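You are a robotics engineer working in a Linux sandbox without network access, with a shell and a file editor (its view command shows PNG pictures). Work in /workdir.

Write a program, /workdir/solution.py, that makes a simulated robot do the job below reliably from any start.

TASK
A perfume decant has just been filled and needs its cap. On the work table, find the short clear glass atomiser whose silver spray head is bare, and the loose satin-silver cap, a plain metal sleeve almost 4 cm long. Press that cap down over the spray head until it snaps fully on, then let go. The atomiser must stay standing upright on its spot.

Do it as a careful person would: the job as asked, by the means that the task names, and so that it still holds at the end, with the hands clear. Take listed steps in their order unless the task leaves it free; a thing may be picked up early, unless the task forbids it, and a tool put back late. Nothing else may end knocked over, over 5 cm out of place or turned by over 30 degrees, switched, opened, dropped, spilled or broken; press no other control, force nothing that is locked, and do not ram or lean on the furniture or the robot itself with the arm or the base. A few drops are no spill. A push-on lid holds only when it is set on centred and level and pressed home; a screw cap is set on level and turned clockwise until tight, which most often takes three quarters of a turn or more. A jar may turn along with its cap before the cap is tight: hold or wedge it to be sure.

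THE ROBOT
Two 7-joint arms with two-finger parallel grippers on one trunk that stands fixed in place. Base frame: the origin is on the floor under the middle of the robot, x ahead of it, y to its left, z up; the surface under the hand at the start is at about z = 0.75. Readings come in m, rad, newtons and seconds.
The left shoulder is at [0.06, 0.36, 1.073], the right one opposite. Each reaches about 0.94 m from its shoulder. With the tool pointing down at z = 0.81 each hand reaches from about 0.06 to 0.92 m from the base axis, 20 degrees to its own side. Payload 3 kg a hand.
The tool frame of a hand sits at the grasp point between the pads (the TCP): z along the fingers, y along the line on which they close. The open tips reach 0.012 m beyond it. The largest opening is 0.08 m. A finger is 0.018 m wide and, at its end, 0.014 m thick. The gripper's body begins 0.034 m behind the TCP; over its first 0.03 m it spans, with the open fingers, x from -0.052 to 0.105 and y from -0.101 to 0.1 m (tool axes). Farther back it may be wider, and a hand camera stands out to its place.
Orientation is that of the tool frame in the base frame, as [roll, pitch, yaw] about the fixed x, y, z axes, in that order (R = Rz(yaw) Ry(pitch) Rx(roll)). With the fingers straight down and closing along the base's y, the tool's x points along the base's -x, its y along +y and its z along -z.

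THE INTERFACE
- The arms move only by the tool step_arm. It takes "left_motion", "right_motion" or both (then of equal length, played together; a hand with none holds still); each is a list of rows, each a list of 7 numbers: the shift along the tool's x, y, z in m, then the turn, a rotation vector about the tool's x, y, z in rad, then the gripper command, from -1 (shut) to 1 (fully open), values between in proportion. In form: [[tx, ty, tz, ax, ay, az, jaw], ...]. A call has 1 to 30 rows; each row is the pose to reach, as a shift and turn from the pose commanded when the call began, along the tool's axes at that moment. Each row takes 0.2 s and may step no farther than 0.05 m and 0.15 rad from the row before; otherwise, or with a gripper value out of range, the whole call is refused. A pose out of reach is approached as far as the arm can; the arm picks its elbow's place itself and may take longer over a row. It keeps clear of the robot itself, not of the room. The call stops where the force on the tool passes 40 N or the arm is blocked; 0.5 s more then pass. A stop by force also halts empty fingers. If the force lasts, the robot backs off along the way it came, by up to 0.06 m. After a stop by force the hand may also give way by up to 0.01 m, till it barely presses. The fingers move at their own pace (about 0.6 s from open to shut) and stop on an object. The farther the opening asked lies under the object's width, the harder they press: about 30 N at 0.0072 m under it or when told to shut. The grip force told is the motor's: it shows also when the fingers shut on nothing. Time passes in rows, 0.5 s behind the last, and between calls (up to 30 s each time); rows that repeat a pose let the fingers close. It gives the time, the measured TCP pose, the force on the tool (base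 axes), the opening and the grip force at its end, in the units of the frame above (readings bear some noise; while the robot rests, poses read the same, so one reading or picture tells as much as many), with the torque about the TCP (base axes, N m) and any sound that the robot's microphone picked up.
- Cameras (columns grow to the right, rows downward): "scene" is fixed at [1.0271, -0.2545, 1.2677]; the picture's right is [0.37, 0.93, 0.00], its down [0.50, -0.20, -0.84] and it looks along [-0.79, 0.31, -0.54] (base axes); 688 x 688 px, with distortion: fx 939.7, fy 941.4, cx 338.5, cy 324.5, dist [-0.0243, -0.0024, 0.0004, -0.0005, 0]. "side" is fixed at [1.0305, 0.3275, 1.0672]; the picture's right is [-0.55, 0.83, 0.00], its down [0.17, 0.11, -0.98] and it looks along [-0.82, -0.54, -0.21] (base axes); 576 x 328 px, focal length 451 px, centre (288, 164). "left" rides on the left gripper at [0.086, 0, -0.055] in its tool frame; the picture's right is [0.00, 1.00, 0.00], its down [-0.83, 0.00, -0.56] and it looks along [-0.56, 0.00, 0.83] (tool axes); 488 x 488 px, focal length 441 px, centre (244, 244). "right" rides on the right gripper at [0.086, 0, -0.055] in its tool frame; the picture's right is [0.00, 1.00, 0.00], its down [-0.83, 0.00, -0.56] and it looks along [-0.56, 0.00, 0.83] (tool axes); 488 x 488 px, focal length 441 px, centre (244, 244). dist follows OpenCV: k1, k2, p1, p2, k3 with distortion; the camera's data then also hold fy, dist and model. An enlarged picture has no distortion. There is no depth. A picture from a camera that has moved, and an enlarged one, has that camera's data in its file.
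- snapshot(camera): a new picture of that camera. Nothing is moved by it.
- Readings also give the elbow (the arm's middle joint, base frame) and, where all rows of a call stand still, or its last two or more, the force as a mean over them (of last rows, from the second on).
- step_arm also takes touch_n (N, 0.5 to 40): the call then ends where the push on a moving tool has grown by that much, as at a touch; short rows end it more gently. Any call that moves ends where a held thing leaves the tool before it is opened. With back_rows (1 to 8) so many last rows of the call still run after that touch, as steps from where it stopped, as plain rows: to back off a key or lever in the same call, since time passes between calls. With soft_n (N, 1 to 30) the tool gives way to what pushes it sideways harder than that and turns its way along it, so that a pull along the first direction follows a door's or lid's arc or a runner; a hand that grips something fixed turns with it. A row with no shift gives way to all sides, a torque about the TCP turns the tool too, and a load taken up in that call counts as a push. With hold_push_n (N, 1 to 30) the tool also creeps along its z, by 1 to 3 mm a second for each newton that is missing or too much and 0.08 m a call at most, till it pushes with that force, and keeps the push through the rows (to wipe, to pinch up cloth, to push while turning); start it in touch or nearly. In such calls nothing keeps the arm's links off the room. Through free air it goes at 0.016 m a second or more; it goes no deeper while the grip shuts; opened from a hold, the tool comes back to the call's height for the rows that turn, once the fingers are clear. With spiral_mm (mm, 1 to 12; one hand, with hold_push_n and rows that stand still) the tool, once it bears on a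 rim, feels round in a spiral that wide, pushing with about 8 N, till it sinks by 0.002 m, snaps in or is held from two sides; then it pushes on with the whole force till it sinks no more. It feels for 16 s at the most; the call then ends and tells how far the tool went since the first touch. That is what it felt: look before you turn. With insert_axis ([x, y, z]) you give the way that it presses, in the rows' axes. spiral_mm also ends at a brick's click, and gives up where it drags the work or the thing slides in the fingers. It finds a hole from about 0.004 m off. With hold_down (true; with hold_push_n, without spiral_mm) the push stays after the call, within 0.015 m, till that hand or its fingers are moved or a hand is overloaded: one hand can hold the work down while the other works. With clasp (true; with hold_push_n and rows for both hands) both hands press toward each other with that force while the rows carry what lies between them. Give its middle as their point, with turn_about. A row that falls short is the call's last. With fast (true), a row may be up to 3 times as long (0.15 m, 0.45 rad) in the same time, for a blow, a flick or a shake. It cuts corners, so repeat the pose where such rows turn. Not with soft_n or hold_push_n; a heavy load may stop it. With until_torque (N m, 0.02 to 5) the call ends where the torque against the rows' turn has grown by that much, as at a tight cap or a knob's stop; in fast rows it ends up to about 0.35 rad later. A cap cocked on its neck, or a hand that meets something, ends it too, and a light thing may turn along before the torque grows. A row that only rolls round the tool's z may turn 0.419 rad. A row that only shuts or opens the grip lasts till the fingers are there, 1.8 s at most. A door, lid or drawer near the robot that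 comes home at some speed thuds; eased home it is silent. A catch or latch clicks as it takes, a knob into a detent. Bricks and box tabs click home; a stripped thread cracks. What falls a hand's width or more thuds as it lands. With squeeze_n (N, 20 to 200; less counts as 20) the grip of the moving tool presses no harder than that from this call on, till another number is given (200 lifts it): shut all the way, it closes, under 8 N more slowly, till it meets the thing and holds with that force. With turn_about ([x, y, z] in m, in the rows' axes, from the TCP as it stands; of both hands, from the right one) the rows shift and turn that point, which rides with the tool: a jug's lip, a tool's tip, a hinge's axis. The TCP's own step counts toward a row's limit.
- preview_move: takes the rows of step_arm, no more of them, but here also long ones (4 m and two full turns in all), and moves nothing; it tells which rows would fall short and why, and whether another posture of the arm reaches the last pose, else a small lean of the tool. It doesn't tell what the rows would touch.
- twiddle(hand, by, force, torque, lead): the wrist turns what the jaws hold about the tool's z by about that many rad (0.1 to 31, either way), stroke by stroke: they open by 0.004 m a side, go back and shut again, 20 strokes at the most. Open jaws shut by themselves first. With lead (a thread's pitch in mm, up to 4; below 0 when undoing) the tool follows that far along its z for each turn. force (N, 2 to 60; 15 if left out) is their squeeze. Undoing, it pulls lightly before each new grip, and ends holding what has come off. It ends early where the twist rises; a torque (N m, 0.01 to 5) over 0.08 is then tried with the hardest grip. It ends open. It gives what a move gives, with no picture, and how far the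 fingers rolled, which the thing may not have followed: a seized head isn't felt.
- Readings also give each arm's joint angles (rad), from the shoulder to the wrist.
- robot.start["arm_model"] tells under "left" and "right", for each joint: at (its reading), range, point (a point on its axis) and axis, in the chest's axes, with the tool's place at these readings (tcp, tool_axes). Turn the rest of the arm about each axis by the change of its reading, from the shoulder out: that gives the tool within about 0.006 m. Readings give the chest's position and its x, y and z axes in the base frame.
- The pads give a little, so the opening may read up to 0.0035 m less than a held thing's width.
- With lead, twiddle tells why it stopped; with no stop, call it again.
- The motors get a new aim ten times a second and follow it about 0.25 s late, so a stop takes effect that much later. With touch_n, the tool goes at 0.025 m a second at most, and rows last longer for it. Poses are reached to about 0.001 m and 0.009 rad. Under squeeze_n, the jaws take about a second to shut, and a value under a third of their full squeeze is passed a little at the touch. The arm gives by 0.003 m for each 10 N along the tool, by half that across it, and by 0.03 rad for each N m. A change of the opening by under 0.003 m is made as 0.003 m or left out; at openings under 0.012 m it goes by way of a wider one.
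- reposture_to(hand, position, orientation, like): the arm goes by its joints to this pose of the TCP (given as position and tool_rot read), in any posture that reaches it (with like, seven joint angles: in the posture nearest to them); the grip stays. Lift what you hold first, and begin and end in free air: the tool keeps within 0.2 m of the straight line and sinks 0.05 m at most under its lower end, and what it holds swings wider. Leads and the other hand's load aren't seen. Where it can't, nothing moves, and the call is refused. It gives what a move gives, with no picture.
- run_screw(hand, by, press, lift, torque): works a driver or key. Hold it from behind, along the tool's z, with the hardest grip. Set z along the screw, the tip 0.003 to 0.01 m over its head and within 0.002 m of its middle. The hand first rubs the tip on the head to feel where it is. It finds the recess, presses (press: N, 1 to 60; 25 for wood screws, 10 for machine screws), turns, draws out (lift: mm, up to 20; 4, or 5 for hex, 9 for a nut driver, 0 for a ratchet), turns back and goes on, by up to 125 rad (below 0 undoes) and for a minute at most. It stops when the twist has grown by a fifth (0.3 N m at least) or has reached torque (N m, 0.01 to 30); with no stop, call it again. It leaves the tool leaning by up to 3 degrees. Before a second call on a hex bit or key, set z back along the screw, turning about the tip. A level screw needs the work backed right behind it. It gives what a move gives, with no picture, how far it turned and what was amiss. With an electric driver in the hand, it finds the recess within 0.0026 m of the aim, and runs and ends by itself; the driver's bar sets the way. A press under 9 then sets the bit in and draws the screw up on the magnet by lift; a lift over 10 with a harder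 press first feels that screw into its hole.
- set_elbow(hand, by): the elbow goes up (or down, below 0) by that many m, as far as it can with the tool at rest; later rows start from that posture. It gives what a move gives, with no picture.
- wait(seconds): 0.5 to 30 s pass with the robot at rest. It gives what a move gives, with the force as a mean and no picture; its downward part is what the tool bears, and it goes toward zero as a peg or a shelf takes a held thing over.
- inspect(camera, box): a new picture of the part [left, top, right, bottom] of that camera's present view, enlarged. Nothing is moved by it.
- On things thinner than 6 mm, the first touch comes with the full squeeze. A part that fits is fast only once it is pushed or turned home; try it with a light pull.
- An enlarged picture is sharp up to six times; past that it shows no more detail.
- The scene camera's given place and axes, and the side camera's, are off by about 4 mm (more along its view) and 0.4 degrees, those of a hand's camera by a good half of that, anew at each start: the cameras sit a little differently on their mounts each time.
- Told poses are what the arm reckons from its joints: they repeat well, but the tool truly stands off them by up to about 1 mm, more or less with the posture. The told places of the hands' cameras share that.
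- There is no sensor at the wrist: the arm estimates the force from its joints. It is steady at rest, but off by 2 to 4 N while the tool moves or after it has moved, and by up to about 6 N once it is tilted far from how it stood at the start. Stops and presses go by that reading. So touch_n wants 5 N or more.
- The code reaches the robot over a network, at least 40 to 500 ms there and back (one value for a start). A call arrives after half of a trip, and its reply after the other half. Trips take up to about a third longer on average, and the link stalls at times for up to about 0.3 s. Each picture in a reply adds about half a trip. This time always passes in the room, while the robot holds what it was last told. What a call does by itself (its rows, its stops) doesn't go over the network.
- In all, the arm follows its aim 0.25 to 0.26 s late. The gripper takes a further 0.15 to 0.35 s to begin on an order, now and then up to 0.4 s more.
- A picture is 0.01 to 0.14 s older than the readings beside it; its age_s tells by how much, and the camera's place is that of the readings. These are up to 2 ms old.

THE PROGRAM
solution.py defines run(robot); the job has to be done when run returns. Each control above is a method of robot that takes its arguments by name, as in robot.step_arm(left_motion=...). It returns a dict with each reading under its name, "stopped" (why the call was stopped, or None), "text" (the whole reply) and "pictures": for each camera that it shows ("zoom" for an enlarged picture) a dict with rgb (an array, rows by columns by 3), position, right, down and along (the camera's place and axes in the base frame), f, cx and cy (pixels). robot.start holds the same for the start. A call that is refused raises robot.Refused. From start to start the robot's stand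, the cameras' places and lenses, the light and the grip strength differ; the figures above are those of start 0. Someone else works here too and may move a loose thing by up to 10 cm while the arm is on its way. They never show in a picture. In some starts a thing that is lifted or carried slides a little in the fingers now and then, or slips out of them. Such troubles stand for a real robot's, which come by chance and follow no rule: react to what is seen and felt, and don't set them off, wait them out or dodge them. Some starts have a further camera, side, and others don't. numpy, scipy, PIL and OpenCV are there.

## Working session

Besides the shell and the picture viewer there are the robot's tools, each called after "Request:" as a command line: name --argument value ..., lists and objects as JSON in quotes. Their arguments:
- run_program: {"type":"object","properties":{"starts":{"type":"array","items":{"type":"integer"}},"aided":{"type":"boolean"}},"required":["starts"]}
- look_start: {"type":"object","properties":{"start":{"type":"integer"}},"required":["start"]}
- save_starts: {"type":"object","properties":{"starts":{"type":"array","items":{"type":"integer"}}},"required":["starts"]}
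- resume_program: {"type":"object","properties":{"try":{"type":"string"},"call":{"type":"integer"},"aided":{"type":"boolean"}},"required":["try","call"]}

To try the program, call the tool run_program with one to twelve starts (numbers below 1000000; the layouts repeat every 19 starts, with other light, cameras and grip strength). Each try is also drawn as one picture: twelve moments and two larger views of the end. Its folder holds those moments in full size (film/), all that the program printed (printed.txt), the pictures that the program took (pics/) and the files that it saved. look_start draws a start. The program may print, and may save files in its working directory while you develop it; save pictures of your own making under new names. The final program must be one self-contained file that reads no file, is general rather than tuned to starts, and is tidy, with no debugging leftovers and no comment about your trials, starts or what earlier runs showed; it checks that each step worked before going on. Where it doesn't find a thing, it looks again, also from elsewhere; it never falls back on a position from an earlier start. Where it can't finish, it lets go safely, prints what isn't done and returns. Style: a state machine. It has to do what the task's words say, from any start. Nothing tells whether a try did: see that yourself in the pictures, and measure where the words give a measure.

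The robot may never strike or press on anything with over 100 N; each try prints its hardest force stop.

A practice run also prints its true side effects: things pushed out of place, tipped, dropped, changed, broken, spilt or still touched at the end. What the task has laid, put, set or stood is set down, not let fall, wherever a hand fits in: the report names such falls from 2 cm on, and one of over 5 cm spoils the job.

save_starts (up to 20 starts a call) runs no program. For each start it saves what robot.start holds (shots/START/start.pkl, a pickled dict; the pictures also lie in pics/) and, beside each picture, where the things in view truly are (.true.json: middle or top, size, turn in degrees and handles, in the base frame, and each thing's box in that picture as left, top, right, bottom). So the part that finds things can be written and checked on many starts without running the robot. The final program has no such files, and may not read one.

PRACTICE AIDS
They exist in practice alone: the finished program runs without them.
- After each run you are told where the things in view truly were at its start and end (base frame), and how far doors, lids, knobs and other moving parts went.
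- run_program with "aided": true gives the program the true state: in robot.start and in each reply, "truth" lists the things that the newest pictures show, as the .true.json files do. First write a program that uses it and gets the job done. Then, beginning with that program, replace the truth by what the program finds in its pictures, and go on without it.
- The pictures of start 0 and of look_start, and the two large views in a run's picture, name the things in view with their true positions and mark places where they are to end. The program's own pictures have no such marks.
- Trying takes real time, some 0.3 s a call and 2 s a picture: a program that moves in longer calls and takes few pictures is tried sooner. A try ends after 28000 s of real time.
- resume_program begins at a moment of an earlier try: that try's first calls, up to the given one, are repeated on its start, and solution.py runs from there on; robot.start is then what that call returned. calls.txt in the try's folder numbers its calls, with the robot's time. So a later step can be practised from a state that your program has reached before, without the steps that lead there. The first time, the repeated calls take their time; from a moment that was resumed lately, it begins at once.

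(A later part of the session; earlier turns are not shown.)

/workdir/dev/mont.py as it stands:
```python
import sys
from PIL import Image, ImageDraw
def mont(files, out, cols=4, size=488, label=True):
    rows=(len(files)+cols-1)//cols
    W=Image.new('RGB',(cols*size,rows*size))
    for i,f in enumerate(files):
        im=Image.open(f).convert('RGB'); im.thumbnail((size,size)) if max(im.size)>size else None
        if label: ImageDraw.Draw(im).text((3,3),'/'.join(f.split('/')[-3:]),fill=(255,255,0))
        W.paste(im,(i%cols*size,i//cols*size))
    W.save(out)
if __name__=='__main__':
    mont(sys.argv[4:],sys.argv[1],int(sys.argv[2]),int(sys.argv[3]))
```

```bash
cd /workdir && sed -e "s/left_//g; s/'//g; s/short silver-capped//g; s/gripper_//g" runs/004_start0/printed.txt | cut -c1-260; python3 dev/mont.py /tmp/a.png 4 400 $(ls runs/004_start0/pics/*zoom*.png) $(ls runs/004_start0/pics/*left.png | sed -n '2,5p')
```

```text
[time: 8.7, position: [0.6198, 0.0504, 0.7802], tool_rot: [3.14, 0.0, 3.142], ft_force: [0.1, 1.2, -0.5], mean force: [-0.28, 1.27, -0.61], wrist_torque: [-0.1, -0.05, 0.07], width: 0.0163, force: 30.0]
[(long satin overcap, [0.62, 0.05, 0.768], 0, None, [0.75, 0.786]), ( perfume atomiser, [0.62, -0.09, 0.777], 0, None, [0.75, 0.805]), ( atomiser button, [0.62, -0.09, 0.817], None, -0.0, None)]
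[time: 14.2, position: [0.6203, -0.09, 0.8579], tool_rot: [3.136, -0.002, 3.141], ft_force: [0.5, 0.4, -0.3], wrist_torque: [0.04, 0.01, -0.03], width: 0.0163, force: 30.2]
[(long satin overcap, [0.62, -0.09, 0.846], 0, None, [0.828, 0.864]), ( atomiser button, [0.62, -0.09, 0.817], None, -0.0, None), ( perfume atomiser, [0.62, -0.09, 0.777], 0, None, [0.75, 0.805])]
0 [time: 17.0, position: [0.6204, -0.09, 0.8561], tool_rot: [-3.136, 0.003, 3.141], ft_force: [0.7, 0.3, -1.0], mean force: [0.68, 0.27, -0.77], wrist_torque: [-0.01, -0.06, -0.01], width: 0.0163, force: 29.9]
1 [time: 18.9, position: [0.6203, -0.0899, 0.8541], tool_rot: [-3.14, -0.005, 3.141], ft_force: [0.3, 0.3, -0.6], mean force: [0.19, 0.22, -0.56], wrist_torque: [-0.08, -0.03, 0.09], width: 0.0163, force: 30.1]
2 [time: 20.8, position: [0.6203, -0.0897, 0.852], tool_rot: [3.137, -0.001, -3.141], ft_force: [0.0, 0.4, -0.2], mean force: [0.02, 0.4, -0.29], wrist_torque: [-0.03, 0.01, 0.09], width: 0.0163, force: 30.1]
[(long satin overcap, [0.62, -0.09, 0.84], 0, None, [0.822, 0.858]), ( atomiser button, [0.62, -0.09, 0.817], None, -0.0, None), ( perfume atomiser, [0.62, -0.09, 0.777], 0, None, [0.75, 0.805])]
3 [time: 23.7, position: [0.6189, -0.0906, 0.8502], tool_rot: [3.14, 0.007, 3.141], ft_force: [0.7, 0.1, -0.1], mean force: [0.67, 0.23, -0.17], wrist_torque: [0.06, 0.09, -0.04], width: 0.0163, force: 29.4]
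4 [time: 25.6, position: [0.6206, -0.0893, 0.8476], tool_rot: [-3.14, -0.006, -3.142], ft_force: [0.1, -0.3, 1.4], mean force: [-0.04, -0.34, 1.3], wrist_torque: [0.09, -0.13, 0.09], width: 0.0163, force: 29.8]
5 [time: 27.2, position: [0.6201, -0.0904, 0.8467], tool_rot: [-3.136, 0.003, 3.141], ft_force: [0.7, 0.3, 0.6], mean force: [0.75, 0.36, 0.58], wrist_torque: [0.08, -0.11, 0.08], width: 0.0163, force: 30.4]
6 [time: 29.1, position: [0.62, -0.0905, 0.8439], tool_rot: [3.136, -0.002, -3.141], ft_force: [0.4, 0.8, 0.3], mean force: [0.4, 0.86, 0.37], wrist_torque: [-0.01, -0.04, 0.09], width: 0.0163, force: 30.2]
[(long satin overcap, [0.62, -0.091, 0.832], 0, None, [0.814, 0.85]), ( atomiser button, [0.62, -0.09, 0.817], None, -0.0, None), ( perfume atomiser, [0.62, -0.09, 0.777], 0, None, [0.75, 0.805])]
7 [time: 31.9, position: [0.6203, -0.0897, 0.842], tool_rot: [-3.14, 0.0, -3.142], ft_force: [0.7, 0.3, -0.2], mean force: [0.62, 0.56, -0.02], wrist_torque: [0.04, 0.05, 0.11], width: 0.0163, force: 30.2]
8 [time: 33.7, position: [0.6194, -0.0892, 0.8398], tool_rot: [-3.14, 0.002, -3.142], ft_force: [0.3, 1.0, -0.6], mean force: [0.22, 0.91, -0.57], wrist_torque: [0.01, 0.02, 0.12], width: 0.0163, force: 30.1]
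9 [time: 35.7, position: [0.6198, -0.0904, 0.8383], tool_rot: [-3.14, 0.0, -3.142], ft_force: [-0.4, 1.5, -0.7], mean force: [-0.34, 1.57, -0.71], wrist_torque: [-0.15, 0.07, 0.18], width: 0.0163, force: 29.6]
10 [time: 37.6, position: [0.6203, -0.0905, 0.8354], tool_rot: [-3.14, 0.0, -3.142], ft_force: [0.1, 0.9, -0.9], mean force: [0.04, 0.83, -1.0], wrist_torque: [-0.09, -0.08, 0.03], width: 0.0163, force: 29.7]
[(long satin overcap, [0.62, -0.091, 0.823], 0, None, [0.805, 0.841]), ( atomiser button, [0.62, -0.09, 0.817], None, -0.0, None), ( perfume atomiser, [0.62, -0.09, 0.778], 0, None, [0.75, 0.805])]
11 [time: 40.3, position: [0.6202, -0.0898, 0.834], tool_rot: [3.134, 0.004, 3.141], ft_force: [0.0, 1.1, -0.8], mean force: [0.01, 1.14, -0.85], wrist_torque: [-0.04, -0.06, 0.04], width: 0.0163, force: 29.7]
12 [time: 42.2, position: [0.6202, -0.0905, 0.8321], tool_rot: [-3.14, 0.0, 3.141], ft_force: [0.8, 0.1, -0.2], mean force: [0.78, 0.2, -0.29], wrist_torque: [0.05, 0.04, -0.08], width: 0.0163, force: 30.0]
13 [time: 44.0, position: [0.6197, -0.0891, 0.8301], tool_rot: [-3.14, 0.0, 3.141], ft_force: [-0.2, -0.6, -0.1], mean force: [-0.06, -0.57, -0.13], wrist_torque: [0.11, -0.1, -0.02], width: 0.0163, force: 30.1]
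14 [time: 45.9, position: [0.6196, -0.09, 0.829], tool_rot: [-3.14, 0.002, 3.141], ft_force: [-0.5, 0.4, 1.9], mean force: [-0.59, 0.43, 1.55], wrist_torque: [0.06, -0.21, 0.09], width: 0.0163, force: 30.0]
[(long satin overcap, [0.62, -0.09, 0.817], 0, None, [0.799, 0.835]), ( atomiser button, [0.62, -0.09, 0.817], None, -0.0, None), ( perfume atomiser, [0.62, -0.09, 0.777], 0, None, [0.75, 0.805])]
15 [time: 48.9, position: [0.6203, -0.0906, 0.8288], tool_rot: [3.14, -0.005, 3.141], ft_force: [-1.2, 1.8, 6.5], mean force: [-1.44, 1.86, 6.58], wrist_torque: [-0.11, -0.05, 0.08], width: 0.0163, force: 29.7]
16 [time: 51.2, position: [0.6214, -0.0905, 0.8285], tool_rot: [-3.136, 0.001, -3.141], ft_force: [-1.7, 1.4, 13.4], mean force: [-1.9, 1.54, 13.69], wrist_torque: [-0.06, 0.06, 0.03], width: 0.0163, force: 30.3]
17 [time: 53.9, position: [0.6212, -0.0908, 0.8275], tool_rot: [3.14, 0.007, 3.142], ft_force: [-0.5, 1.5, 22.4], mean force: [-0.71, 1.56, 22.61], wrist_torque: [0.08, 0.15, 0.06], width: 0.0163, force: 30.2, heard: snap]
18 [time: 56.8, position: [0.6215, -0.0913, 0.8274], tool_rot: [-3.14, 0.009, 3.142], ft_force: [-0.3, 2.4, 31.6], mean force: [-0.41, 2.53, 31.71], wrist_torque: [0.14, 0.03, 0.03], width: 0.0163, force: 29.7]
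19 [time: 58.9, position: [0.6228, -0.092, 0.8278], tool_rot: [-3.135, 0.005, -3.141], ft_force: [0.2, 0.8, 2.9], wrist_torque: [0.13, -0.04, -0.02], width: 0.0163, force: 30.0, stops so far: 1, the hardest at 42 N, stopped in row 7 (left hand): the force on t
[(long satin overcap, [0.623, -0.092, 0.816], 0, None, [0.797, 0.834]), ( atomiser button, [0.623, -0.092, 0.817], None, -0.0, None), ( perfume atomiser, [0.623, -0.092, 0.777], 0, None, [0.75, 0.805])]
[(long satin overcap, [0.623, -0.092, 0.816], 0, None, [0.798, 0.834]), ( atomiser button, [0.623, -0.092, 0.817], None, -0.0, None), ( perfume atomiser, [0.623, -0.092, 0.777], 0, None, [0.75, 0.805])]
```

View /tmp/a.png

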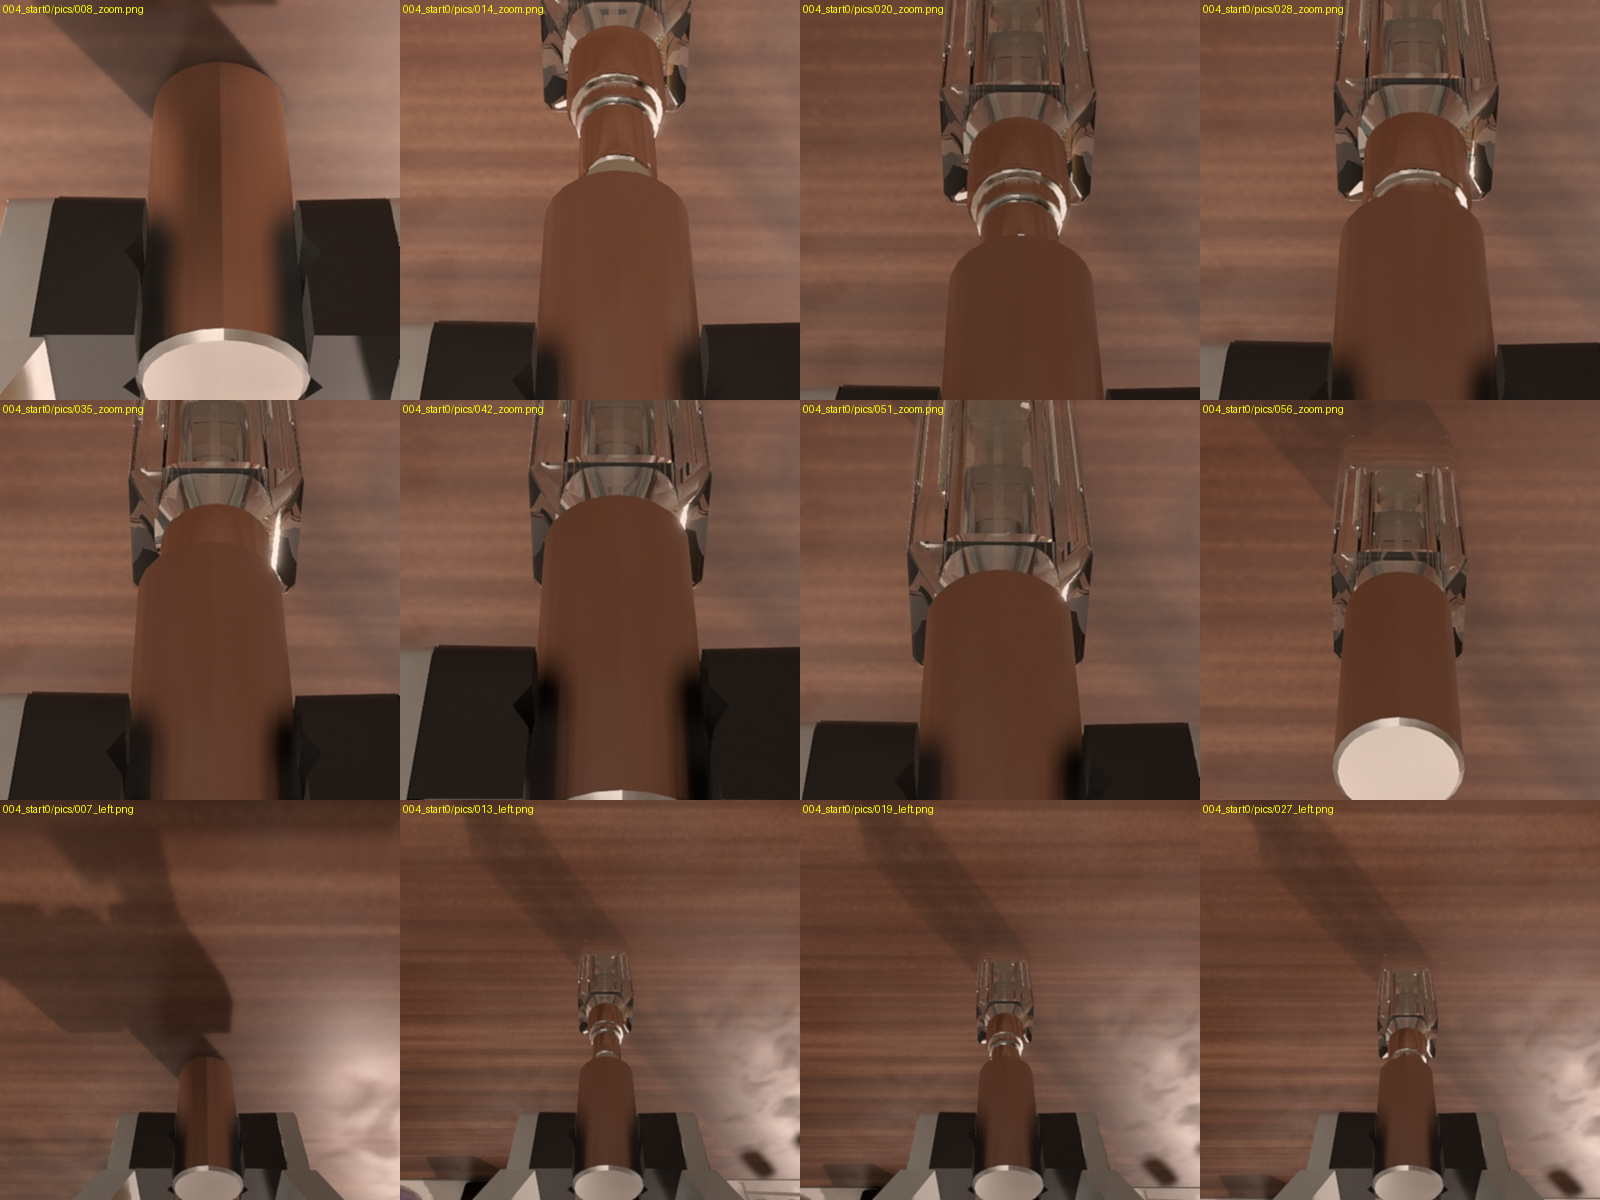

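View /workdir/runs/004_start0/film.png

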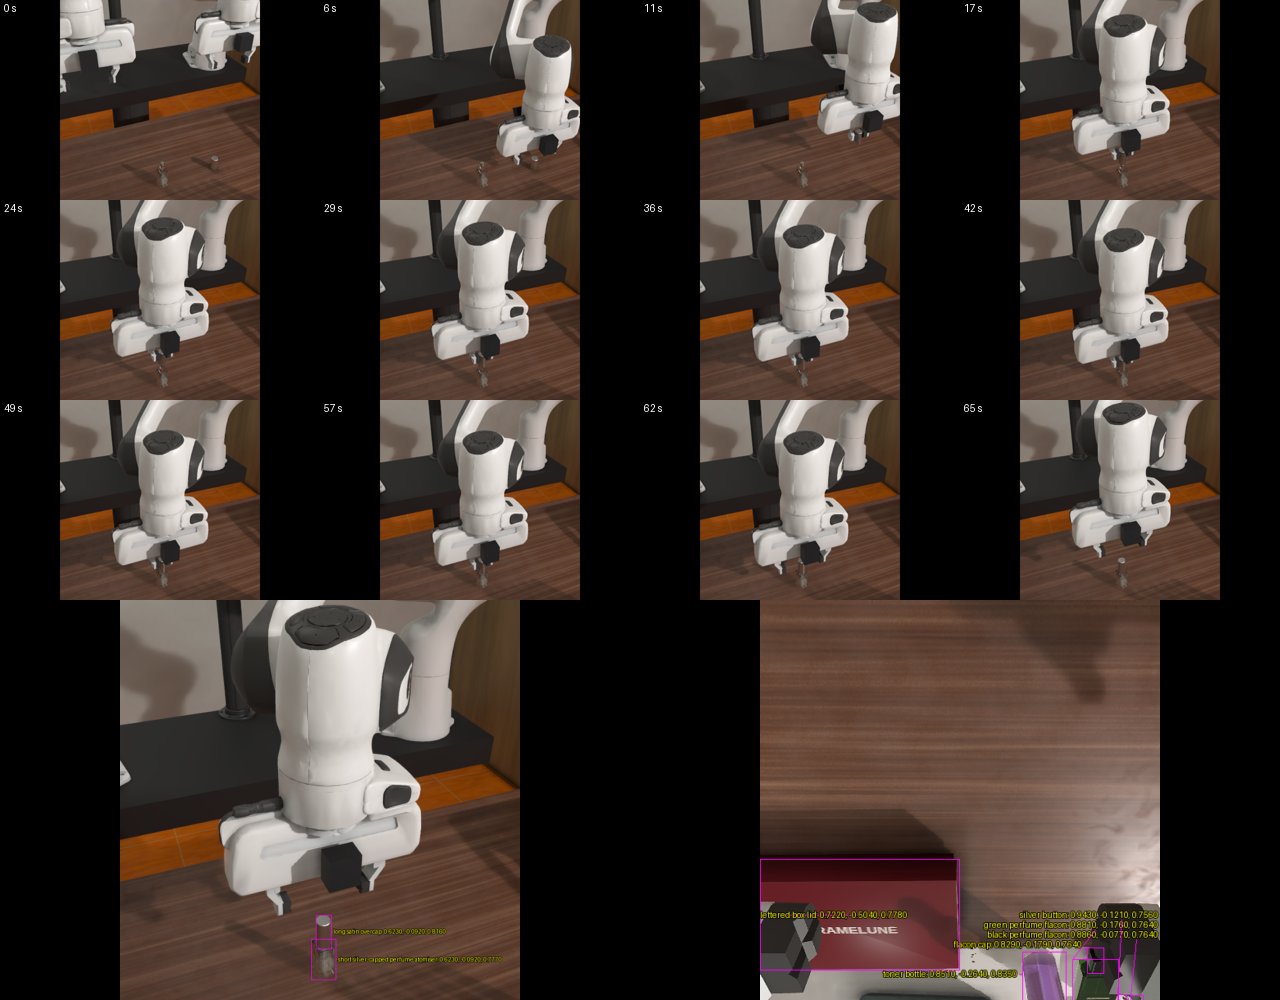

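```bash
cd /workdir && cat > dev/base.py <<'EOF'
import numpy as np, cv2, pickle
from scipy.spatial.transform import Rotation as Rot
np.set_printoptions(precision=4, suppress=True, linewidth=200)

def down(yaw=0.0, pitch=0.0):
    return Rot.from_euler('z', yaw).as_matrix() @ Rot.from_euler('y', pitch).as_matrix() @ np.diag([-1., 1., -1.])

LOG = []
class Arm:
    def __init__(s, robot, side):
        s.robot, s.side, s.last, s.jaw = robot, side, robot.start, 1.0
        s.cp, s.cR = s.p, s.R
    @property
    def p(s): return np.array(s.last[s.side + '_position'])
    @property
    def R(s): return Rot.from_euler('xyz', s.last[s.side + '_tool_rot']).as_matrix()
    @property
    def F(s): return np.array(s.last[s.side + '_ft_force'])
    @property
    def w(s): return s.last[s.side + '_gripper_width']
    def move(s, p=None, R=None, jaw=None, step=0.03, hold=0, tag='', **kw):
        p0, R0 = s.cp, s.cR
        p = p0 if p is None else np.array(p, float)
        R = R0 if R is None else R
        if jaw is not None: s.jaw = jaw
        d = R0.T @ (p - p0); rv = Rot.from_matrix(R0.T @ R).as_rotvec()
        n = int(max(1, np.ceil(np.linalg.norm(d) / step), np.ceil(np.linalg.norm(rv) / 0.13)))
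        rows = [[*(d * k / n), *(rv * k / n), s.jaw] for k in range(1, n + 1)]
        rows += [rows[-1]] * hold
        rows = [[float(v) for v in r] for r in rows]
        s.last = s.robot.step_arm(**{s.side + '_motion': rows}, **kw)
        extra = [l for l in s.last['text'].split('\n') if not l.startswith(('right_', 'chest', 'left_', 'left joints', 'right joints', 'time'))]
        print(f"{s.last['time']:.1f} {tag} {s.side} p {s.p} err_mm {(s.p - p) * 1e3} rot_mrad {Rot.from_matrix(s.R @ R.T).as_rotvec() * 1e3} F {s.F} w {s.w} {s.last[s.side + '_gripper_force']}", extra or '')
        s.cp, s.cR = (s.p, s.R) if s.last['stopped'] else (p, R)
        return s.last
    def snap(s, tag, cam=None):
        r = s.robot.snapshot(camera=cam or s.side)
        s.pic = r['pictures'][cam or s.side]
        LOG.append((tag, r)); note(r, tag)
        return r
    def zoom(s, tag, P, half):
        u, v = np.clip(proj(s.pic, P), half, 488 - half)
        r = s.robot.inspect(camera=s.side, box=[int(u - half), int(v - half), int(u + half), int(v + half)])
        LOG.append((tag, r))
        return r

TRUE = {}
def note(r, tag=''):
    for t in r.get('truth', []):
        for k, n in (('cap', 'overcap'), ('bot', 'perfume atomiser')):
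            if n in t['name']:
                TRUE[k] = np.array(t['centre']); print('    truth', tag, k, t['centre'], 'tilt', t['tilt'], 'yaw', t['yaw'], t['foot_top_z'])

def proj(pic, P):
    d = np.asarray(P, float) - pic['position']
    z = d @ pic['along']
    return np.stack([pic['cx'] + pic['f'] * (d @ pic['right']) / z, pic['cy'] + pic.get('fy', pic['f']) * (d @ pic['down']) / z], -1)
EOF
cat dev/base.py > solution.py; cat >> solution.py <<'EOF'

def run(robot):
    try:
        go(robot)
    finally:
        pickle.dump(LOG, open('log.pkl', 'wb'))

def go(robot):
    note(robot.start, 'start'); LOG.append(('start', robot.start))
    L = Arm(robot, 'left'); Rr = Arm(robot, 'right')
    Rr.move([0.45, -0.36, 1.05], down())
    L.move([0.48, 0.06, 1.08], down()); L.snap('survey0')
    L.move([0.52, -0.04, 1.06], down()); L.snap('survey1')
    top = lambda k: np.array([*TRUE[k][:2], {'cap': 0.786, 'bot': 0.823}[k]])
    def view(k, tag, off, yaw, half):
        R = down(yaw)
        L.move(top(k) - R @ off, R, hold=1, tag=tag); L.snap(tag); L.zoom(tag + 'z', top(k), half)
    view('bot', 'bot0', [0.02, 0, 0.07], 0, 41)
    view('bot', 'bot1', [-0.01, 0, 0.05], -0.6, 41)
    view('cap', 'cap0', [0.02, 0, 0.10], -0.6, 41)
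    view('cap', 'cap1', [0.0, 0, 0.06], 0, 45)
    view('cap', 'cap2', [0.0, 0, 0.025], 0, 55)
    L.move(top('cap') - [0, 0, 0.002], step=0.01, hold=1, tag='pre'); L.snap('pre'); L.zoom('prez', top('cap'), 55)
    L.move(jaw=-1, tag='grip'); L.snap('grip'); L.zoom('gripz', top('cap'), 55)
    L.move(L.cp + [0, 0, 0.09], step=0.02, tag='lift'); L.snap('lift')
    if L.w < 0.01: return
    L.move(top('bot') + [0, 0, 0.052], step=0.02, hold=1, tag='carry'); L.snap('carry'); L.zoom('carryz', L.p, 55); L.zoom('carryb', top('bot'), 41)
    if L.w < 0.01: return
    L.move(top('bot') + [0, 0, 0.038], step=0.005, hold=1, tag='hover'); L.snap('hover')
    if L.w < 0.01 or np.linalg.norm(TRUE['cap'][:2] - TRUE['bot'][:2]) > 0.0015: return
    L.move(top('bot') + [0, 0, 0.006], step=0.002, touch_n=6, tag='slide'); L.snap('slide')
    for k in range(8):
        L.move(L.cp - [0, 0, 0.0015], step=0.0005, hold=2, tag='press')
        if 'snap' in L.last['text'] or L.F[2] > 28: break
    L.snap('pressed')
    L.move(L.cp + [0, 0, L.F[2] * 0.0003], step=0.002, tag='ease')
    L.move(jaw=0.2)
    L.move(L.cp + [0, 0, 0.05]); L.snap('end'); L.zoom('endz', top('bot') + [0, 0, 0.011], 50)
EOF
```

```text
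(no output)
```

Request:
run_program --starts '[1,2,3,4,5,6,7,8,9,10,11,12]' --aided true

```text
start 1: the program ran to its end; ended at 45 s after 48 calls; force stops 0; side effects: none; picture: runs/005_start1/film.png
truly, at the start (base frame, m): spray pump middle [0.62, -0.04, 0.787], turned 90.0 degrees; toner cap middle [0.851, -0.214, 0.918], turned 178.0 degrees; short silver-capped atomiser button middle [0.62, -0.04, 0.817], slid to -0.0 (shut 0.0, open 0.003); long satin overcap middle [0.62, 0.1, 0.768], turned 90.0 degrees; toner bottle middle [0.851, -0.214, 0.835], turned 178.0 degrees; short silver-capped perfume atomiser middle [0.62, -0.04, 0.777], turned 90.0 degrees; lettered box lid middle [0.722, -0.454, 0.778], turned 91.0 degrees; sample cap middle [0.883, -0.189, 0.815], turned 90.0 degrees; flat gift box middle [0.722, -0.454, 0.77], turned 91.0 degrees; flacon cap middle [0.829, -0.129, 0.764], turned 93.0 degrees; spray pump middle [0.872, -0.126, 0.765], turned 93.0 degrees; white-capped sample tube middle [0.883, -0.189, 0.781], turned 90.0 degrees; green perfume flacon middle [0.881, -0.126, 0.764], turned 93.0 degrees; flacon cap middle [0.833, -0.021, 0.764], turned 84.0 degrees; test tube middle [0.853, 0.217, 0.832], turned 90.0 degrees; test tube middle [0.852, 0.192, 0.832], turned 90.0 degrees
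truly, at the end (base frame, m): spray pump middle [0.62, -0.04, 0.787], turned 90.0 degrees; long satin overcap middle [0.62, -0.04, 0.816], turned 90.0 degrees; short silver-capped atomiser button middle [0.62, -0.04, 0.817], slid to -0.0 (shut 0.0, open 0.003); short silver-capped perfume atomiser middle [0.62, -0.04, 0.777], turned 90.0 degrees; flacon cap middle [0.833, -0.021, 0.764], turned 84.0 degrees; flacon cap middle [0.829, -0.129, 0.764], turned 93.0 degrees; spray pump middle [0.872, -0.126, 0.765], turned 93.0 degrees; test tube middle [0.846, 0.117, 0.832], turned 90.0 degrees; toner cap middle [0.851, -0.214, 0.918], turned 178.0 degrees; toner bottle middle [0.851, -0.214, 0.835], turned 178.0 degrees; test tube middle [0.848, 0.142, 0.832], turned 90.0 degrees; dropper cap middle [0.896, 0.05, 0.806], turned 125.0 degrees; black perfume flacon middle [0.886, -0.027, 0.764], turned 84.0 degrees; green perfume flacon middle [0.881, -0.126, 0.764], turned 93.0 degrees; dropper bottle middle [0.896, 0.05, 0.785], turned 125.0 degrees; sample cap middle [0.883, -0.189, 0.815], turned 90.0 degrees
truly, parts that move: short silver-capped atomiser button slides from 0 (shut) to 3 (open) mm: -0 at the start, -0 to -0 on the way, -0 at the end; silver button slides from 0 (shut) to 3 (open) mm: -0 at the start, -0 to -0 on the way, -0 at the end
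[ 0.6201 -0.0406  0.8751] err_mm [ 0.1 -0.6  0.1] rot_mrad [-5.5927  0.0045 -1.5926] F [-1.2 -1.2  2.1] w 0.0161 37.7 
    truth carry cap [0.62, -0.04, 0.859] tilt 0 yaw 90.0 [0.841, 0.877]
    truth carry bot [0.62, -0.04, 0.777] tilt 0 yaw 90.0 [0.75, 0.805]
26.4 hover left p [ 0.6202 -0.0401  0.8612] err_mm [ 0.2 -0.1  0.2] rot_mrad [-5.5927  0.0045 -1.5926] F [-0.4 -1.   0.9] w 0.0161 37.2 
    truth hover cap [0.62, -0.039, 0.845] tilt 0 yaw 90.0 [0.827, 0.863]
    truth hover bot [0.62, -0.04, 0.777] tilt 0 yaw 90.0 [0.75, 0.805]
30.9 slide left p [ 0.6204 -0.0411  0.8332] err_mm [ 0.4 -1.1  4.2] rot_mrad [-3.5927  0.0029 -1.5927] F [-0.6  0.9  1.5] w 0.0161 37.2 ["stopped in row 17 (left hand): the force on the tool changed by as much as was asked; the commanded pose now lies on the row's line, as far along as the tool got"]
    truth slide cap [0.62, -0.04, 0.817] tilt 0 yaw 90.0 [0.799, 0.835]
    truth slide bot [0.62, -0.04, 0.777] tilt 0 yaw 90.0 [0.75, 0.805]
32.7 press left p [ 0.6204 -0.0407  0.8331] err_mm [0.  0.4 1.4] rot_mrad [-2.0032 -1.9968 -0.002 ] F [-1.3  0.   5.4] w 0.0161 37.0 
34.3 press left p [ 0.6205 -0.0406  0.833 ] err_mm [0.1 0.5 2.8] rot_mrad [-4.0064 -3.9936 -0.008 ] F [-1.  -0.9  6.6] w 0.0161 37.1 
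35.9 press left p [ 0.6209 -0.041   0.833 ] err_mm [0.5 0.1 4.3] rot_mrad [-2.0032 -1.9968 -0.002 ] F [-2.5  0.2  9.5] w 0.0161 36.4 
37.5 press left p [ 0.6209 -0.041   0.8325] err_mm [0.5 0.1 5.3] rot_mrad [-3.0048 -2.9952 -0.0045] F [-3.2 -0.2 11.5] w 0.0161 36.9 
39.1 press left p [ 0.6209 -0.0413  0.8325] err_mm [ 0.5 -0.2  6.8] rot_mrad [-3.008  -4.9952 -0.0075] F [-2.7  0.2 13.1] w 0.0161 36.9 
40.8 press left p [ 0.621  -0.0411  0.8319] err_mm [0.6 0.  7.7] rot_mrad [-3.008  -4.9952 -0.0075] F [-2.3  0.2 13.7] w 0.0161 36.5 ['heard: snap']
    truth pressed cap [0.621, -0.041, 0.815] tilt 0 yaw 90.0 [0.797, 0.833]
    truth pressed bot [0.621, -0.04, 0.777] tilt 0 yaw 90.0 [0.75, 0.805]
42.1 ease left p [ 0.6211 -0.0411  0.832 ] err_mm [0.7  0.   3.69] rot_mrad [-3.0048 -2.9952 -0.0045] F [-2.  -0.2  8.5] w 0.0161 37.3 
43.8  left p [ 0.6209 -0.0411  0.832 ] err_mm [0.5  0.   3.69] rot_mrad [-3.0048 -2.9952 -0.0045] F [-1.5 -0.4  1.1] w 0.0479 0.0 
44.8  left p [ 0.6202 -0.0399  0.877 ] err_mm [-0.2   1.2  -1.31] rot_mrad [ 5.1837 -1.0083  0.0026] F [-0.2  0.1 -0.4] w 0.0479 0.0 
    truth end cap [0.62, -0.04, 0.816] tilt 0 yaw 90.0 [0.798, 0.834]
    truth end bot [0.62, -0.04, 0.777] tilt 0 yaw 90.0 [0.75, 0.805]

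start 2: the program ran to its end; ended at 68 s after 50 calls; force stops 0; side effects: none; picture: runs/005_start2/film.png
truly, at the start (base frame, m): spray pump middle [0.52, -0.09, 0.787], turned 90.0 degrees; short silver-capped atomiser button middle [0.52, -0.09, 0.817], slid to -0.0 (shut 0.0, open 0.003); short silver-capped perfume atomiser middle [0.52, -0.09, 0.777], turned 90.0 degrees; long satin overcap middle [0.52, 0.05, 0.768], turned 90.0 degrees; test tube middle [0.753, 0.167, 0.832], turned 90.0 degrees; toner cap middle [0.751, -0.264, 0.918], turned 178.0 degrees; test tube middle [0.752, 0.142, 0.832], turned 90.0 degrees; test tube middle [0.75, 0.117, 0.832], turned 90.0 degrees; test tube middle [0.748, 0.092, 0.832], turned 90.0 degrees; square sample cap middle [0.782, 0.165, 0.838], turned 98.0 degrees; square sample cap middle [0.781, 0.14, 0.842], turned 86.0 degrees; test tube middle [0.746, 0.067, 0.832], turned 90.0 degrees; toner bottle middle [0.751, -0.264, 0.835], turned 178.0 degrees; lettered box lid middle [0.622, -0.504, 0.778], turned 91.0 degrees; large storage basket middle [0.626, 0.482, 0.83], turned 89.0 degrees; wide sample cap middle [0.777, 0.09, 0.82], turned 90.0 degrees
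truly, at the end (base frame, m): spray pump middle [0.521, -0.091, 0.787], turned 90.0 degrees; long satin overcap middle [0.521, -0.091, 0.817], turned 67.0 degrees; short silver-capped atomiser button middle [0.521, -0.091, 0.817], slid to -0.0 (shut 0.0, open 0.003); short silver-capped perfume atomiser middle [0.521, -0.091, 0.777], turned 90.0 degrees; flacon cap middle [0.733, -0.071, 0.764], turned 84.0 degrees; flacon cap middle [0.729, -0.179, 0.764], turned 93.0 degrees; test tube middle [0.746, 0.067, 0.832], turned 90.0 degrees; toner cap middle [0.751, -0.264, 0.918], turned 178.0 degrees; toner bottle middle [0.751, -0.264, 0.835], turned 178.0 degrees; test tube middle [0.748, 0.092, 0.832], turned 90.0 degrees; dropper cap middle [0.797, 0.0, 0.806], turned 125.0 degrees; black perfume flacon middle [0.786, -0.077, 0.764], turned 84.0 degrees; green perfume flacon middle [0.781, -0.176, 0.764], turned 93.0 degrees; sample cap middle [0.783, -0.239, 0.815], turned 90.0 degrees; dropper bottle middle [0.797, 0.0, 0.785], turned 125.0 degrees; test tube middle [0.75, 0.117, 0.832], turned 90.0 degrees
truly, parts that move: short silver-capped atomiser button slides from 0 (shut) to 3 (open) mm: -0 at the start, -0 to -0 on the way, -0 at the end
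.805]
39.6 hover left p [ 0.5204 -0.0899  0.8612] err_mm [0.4 0.1 0.2] rot_mrad [0.5927 0.0002 0.5927] F [-1.   1.4 -0.7] w 0.016 32.2 
    truth hover cap [0.52, -0.09, 0.845] tilt 0 yaw 75.0 [0.827, 0.863]
    truth hover bot [0.52, -0.09, 0.777] tilt 0 yaw 90.0 [0.75, 0.805]
43.8 slide left p [ 0.5209 -0.0911  0.8426] err_mm [ 0.9 -1.1 13.6] rot_mrad [0.5921 2.0002 0.5921] F [-1.3  1.  -0.7] w 0.016 31.7 ["stopped in row 13 (left hand): the force on the tool changed by as much as was asked; the commanded pose now lies on the row's line, as far along as the tool got"]
    truth slide cap [0.52, -0.091, 0.826] tilt 0 yaw 75.0 [0.808, 0.844]
    truth slide bot [0.52, -0.09, 0.777] tilt 0 yaw 90.0 [0.75, 0.805]
46.4 press left p [ 0.5208 -0.09    0.8427] err_mm [-0.1  1.1  1.6] rot_mrad [ 0.0012 -2.      0.    ] F [-0.9  0.3  1.7] w 0.016 32.0 
48.4 press left p [ 0.5207 -0.0908  0.8425] err_mm [-0.2  0.3  2.9] rot_mrad [ 0.0064 -4.      2.    ] F [-0.2  0.4  4.5] w 0.016 32.0 
50.4 press left p [ 0.521  -0.0906  0.8425] err_mm [0.1 0.5 4.4] rot_mrad [-2.1841 -2.0013  0.0022] F [-1.2 -0.2  6.6] w 0.016 31.9 
52.3 press left p [ 0.5209 -0.0908  0.8424] err_mm [0.  0.3 5.8] rot_mrad [ 0.0024 -4.      0.    ] F [-1.3  0.7 10.3] w 0.016 32.0 
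54.3 press left p [ 0.521  -0.0909  0.8424] err_mm [0.1 0.2 7.3] rot_mrad [ 0.0024 -4.      0.    ] F [-1.5  0.5 12.2] w 0.016 31.6 
56.4 press left p [ 0.5216 -0.0913  0.8423] err_mm [ 0.7 -0.2  8.7] rot_mrad [-0.9994 -6.0001 -1.001 ] F [-2.3  1.5 15.8] w 0.016 32.2 
58.3 press left p [ 0.522  -0.092   0.8421] err_mm [ 1.1 -0.9 10. ] rot_mrad [-0.9934 -6.0011  0.999 ] F [-3.   2.1 17.4] w 0.016 31.9 
60.3 press left p [ 0.5221 -0.0923  0.8421] err_mm [ 1.2 -1.2 11.5] rot_mrad [-0.9924 -7.0011  0.9985] F [-2.6  2.9 21.6] w 0.016 32.0 
    truth pressed cap [0.521, -0.092, 0.826] tilt 0 yaw 75.0 [0.808, 0.844]
    truth pressed bot [0.521, -0.091, 0.777] tilt 0 yaw 90.0 [0.75, 0.805]
62.7 ease left p [ 0.5219 -0.0918  0.8422] err_mm [ 1.   -0.7   5.12] rot_mrad [-2.1847 -7.0002 -1.0033] F [-0.8  0.9  8.2] w 0.016 32.0 
64.8  left p [ 0.5218 -0.0916  0.8419] err_mm [ 0.9  -0.5   4.82] rot_mrad [-2.1848 -6.0002 -1.0022] F [-1.5  1.  -0.9] w 0.0476 0.0 
66.1  left p [ 0.5201 -0.0901  0.8872] err_mm [-0.8   1.    0.12] rot_mrad [-2.1788 -6.0024  0.9978] F [-1.4  0.  -0.7] w 0.0476 0.0 
    truth end cap [0.521, -0.091, 0.817] tilt 0 yaw 67.0 [0.799, 0.835]
    truth end bot [0.521, -0.091, 0.777] tilt 0 yaw 90.0 [0.75, 0.805]

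start 3: the program ran to its end; ended at 47 s after 48 calls; force stops 0; side effects: none; picture: runs/005_start3/film.png
truly, at the start (base frame, m): spray pump middle [0.57, -0.09, 0.787], turned 90.0 degrees; test tube middle [0.803, 0.167, 0.832], turned 90.0 degrees; test tube middle [0.802, 0.142, 0.832], turned 90.0 degrees; test tube middle [0.8, 0.117, 0.832], turned 90.0 degrees; test tube middle [0.798, 0.092, 0.832], turned 90.0 degrees; square sample cap middle [0.832, 0.165, 0.838], turned 98.0 degrees; short silver-capped atomiser button middle [0.57, -0.09, 0.817], slid to -0.0 (shut 0.0, open 0.003); square sample cap middle [0.831, 0.14, 0.842], turned 86.0 degrees; test tube middle [0.796, 0.067, 0.832], turned 90.0 degrees; long satin overcap middle [0.57, 0.05, 0.768], turned 90.0 degrees; wide sample cap middle [0.827, 0.09, 0.82], turned 90.0 degrees; short silver-capped perfume atomiser middle [0.57, -0.09, 0.777], turned 90.0 degrees; red-capped sample vial middle [0.832, 0.165, 0.796], turned 98.0 degrees; yellow-capped sample vial middle [0.831, 0.14, 0.798], turned 86.0 degrees; test tube rack middle [0.813, 0.104, 0.786], turned 86.0 degrees; gold-capped sample vial middle [0.827, 0.09, 0.787], turned 90.0 degrees
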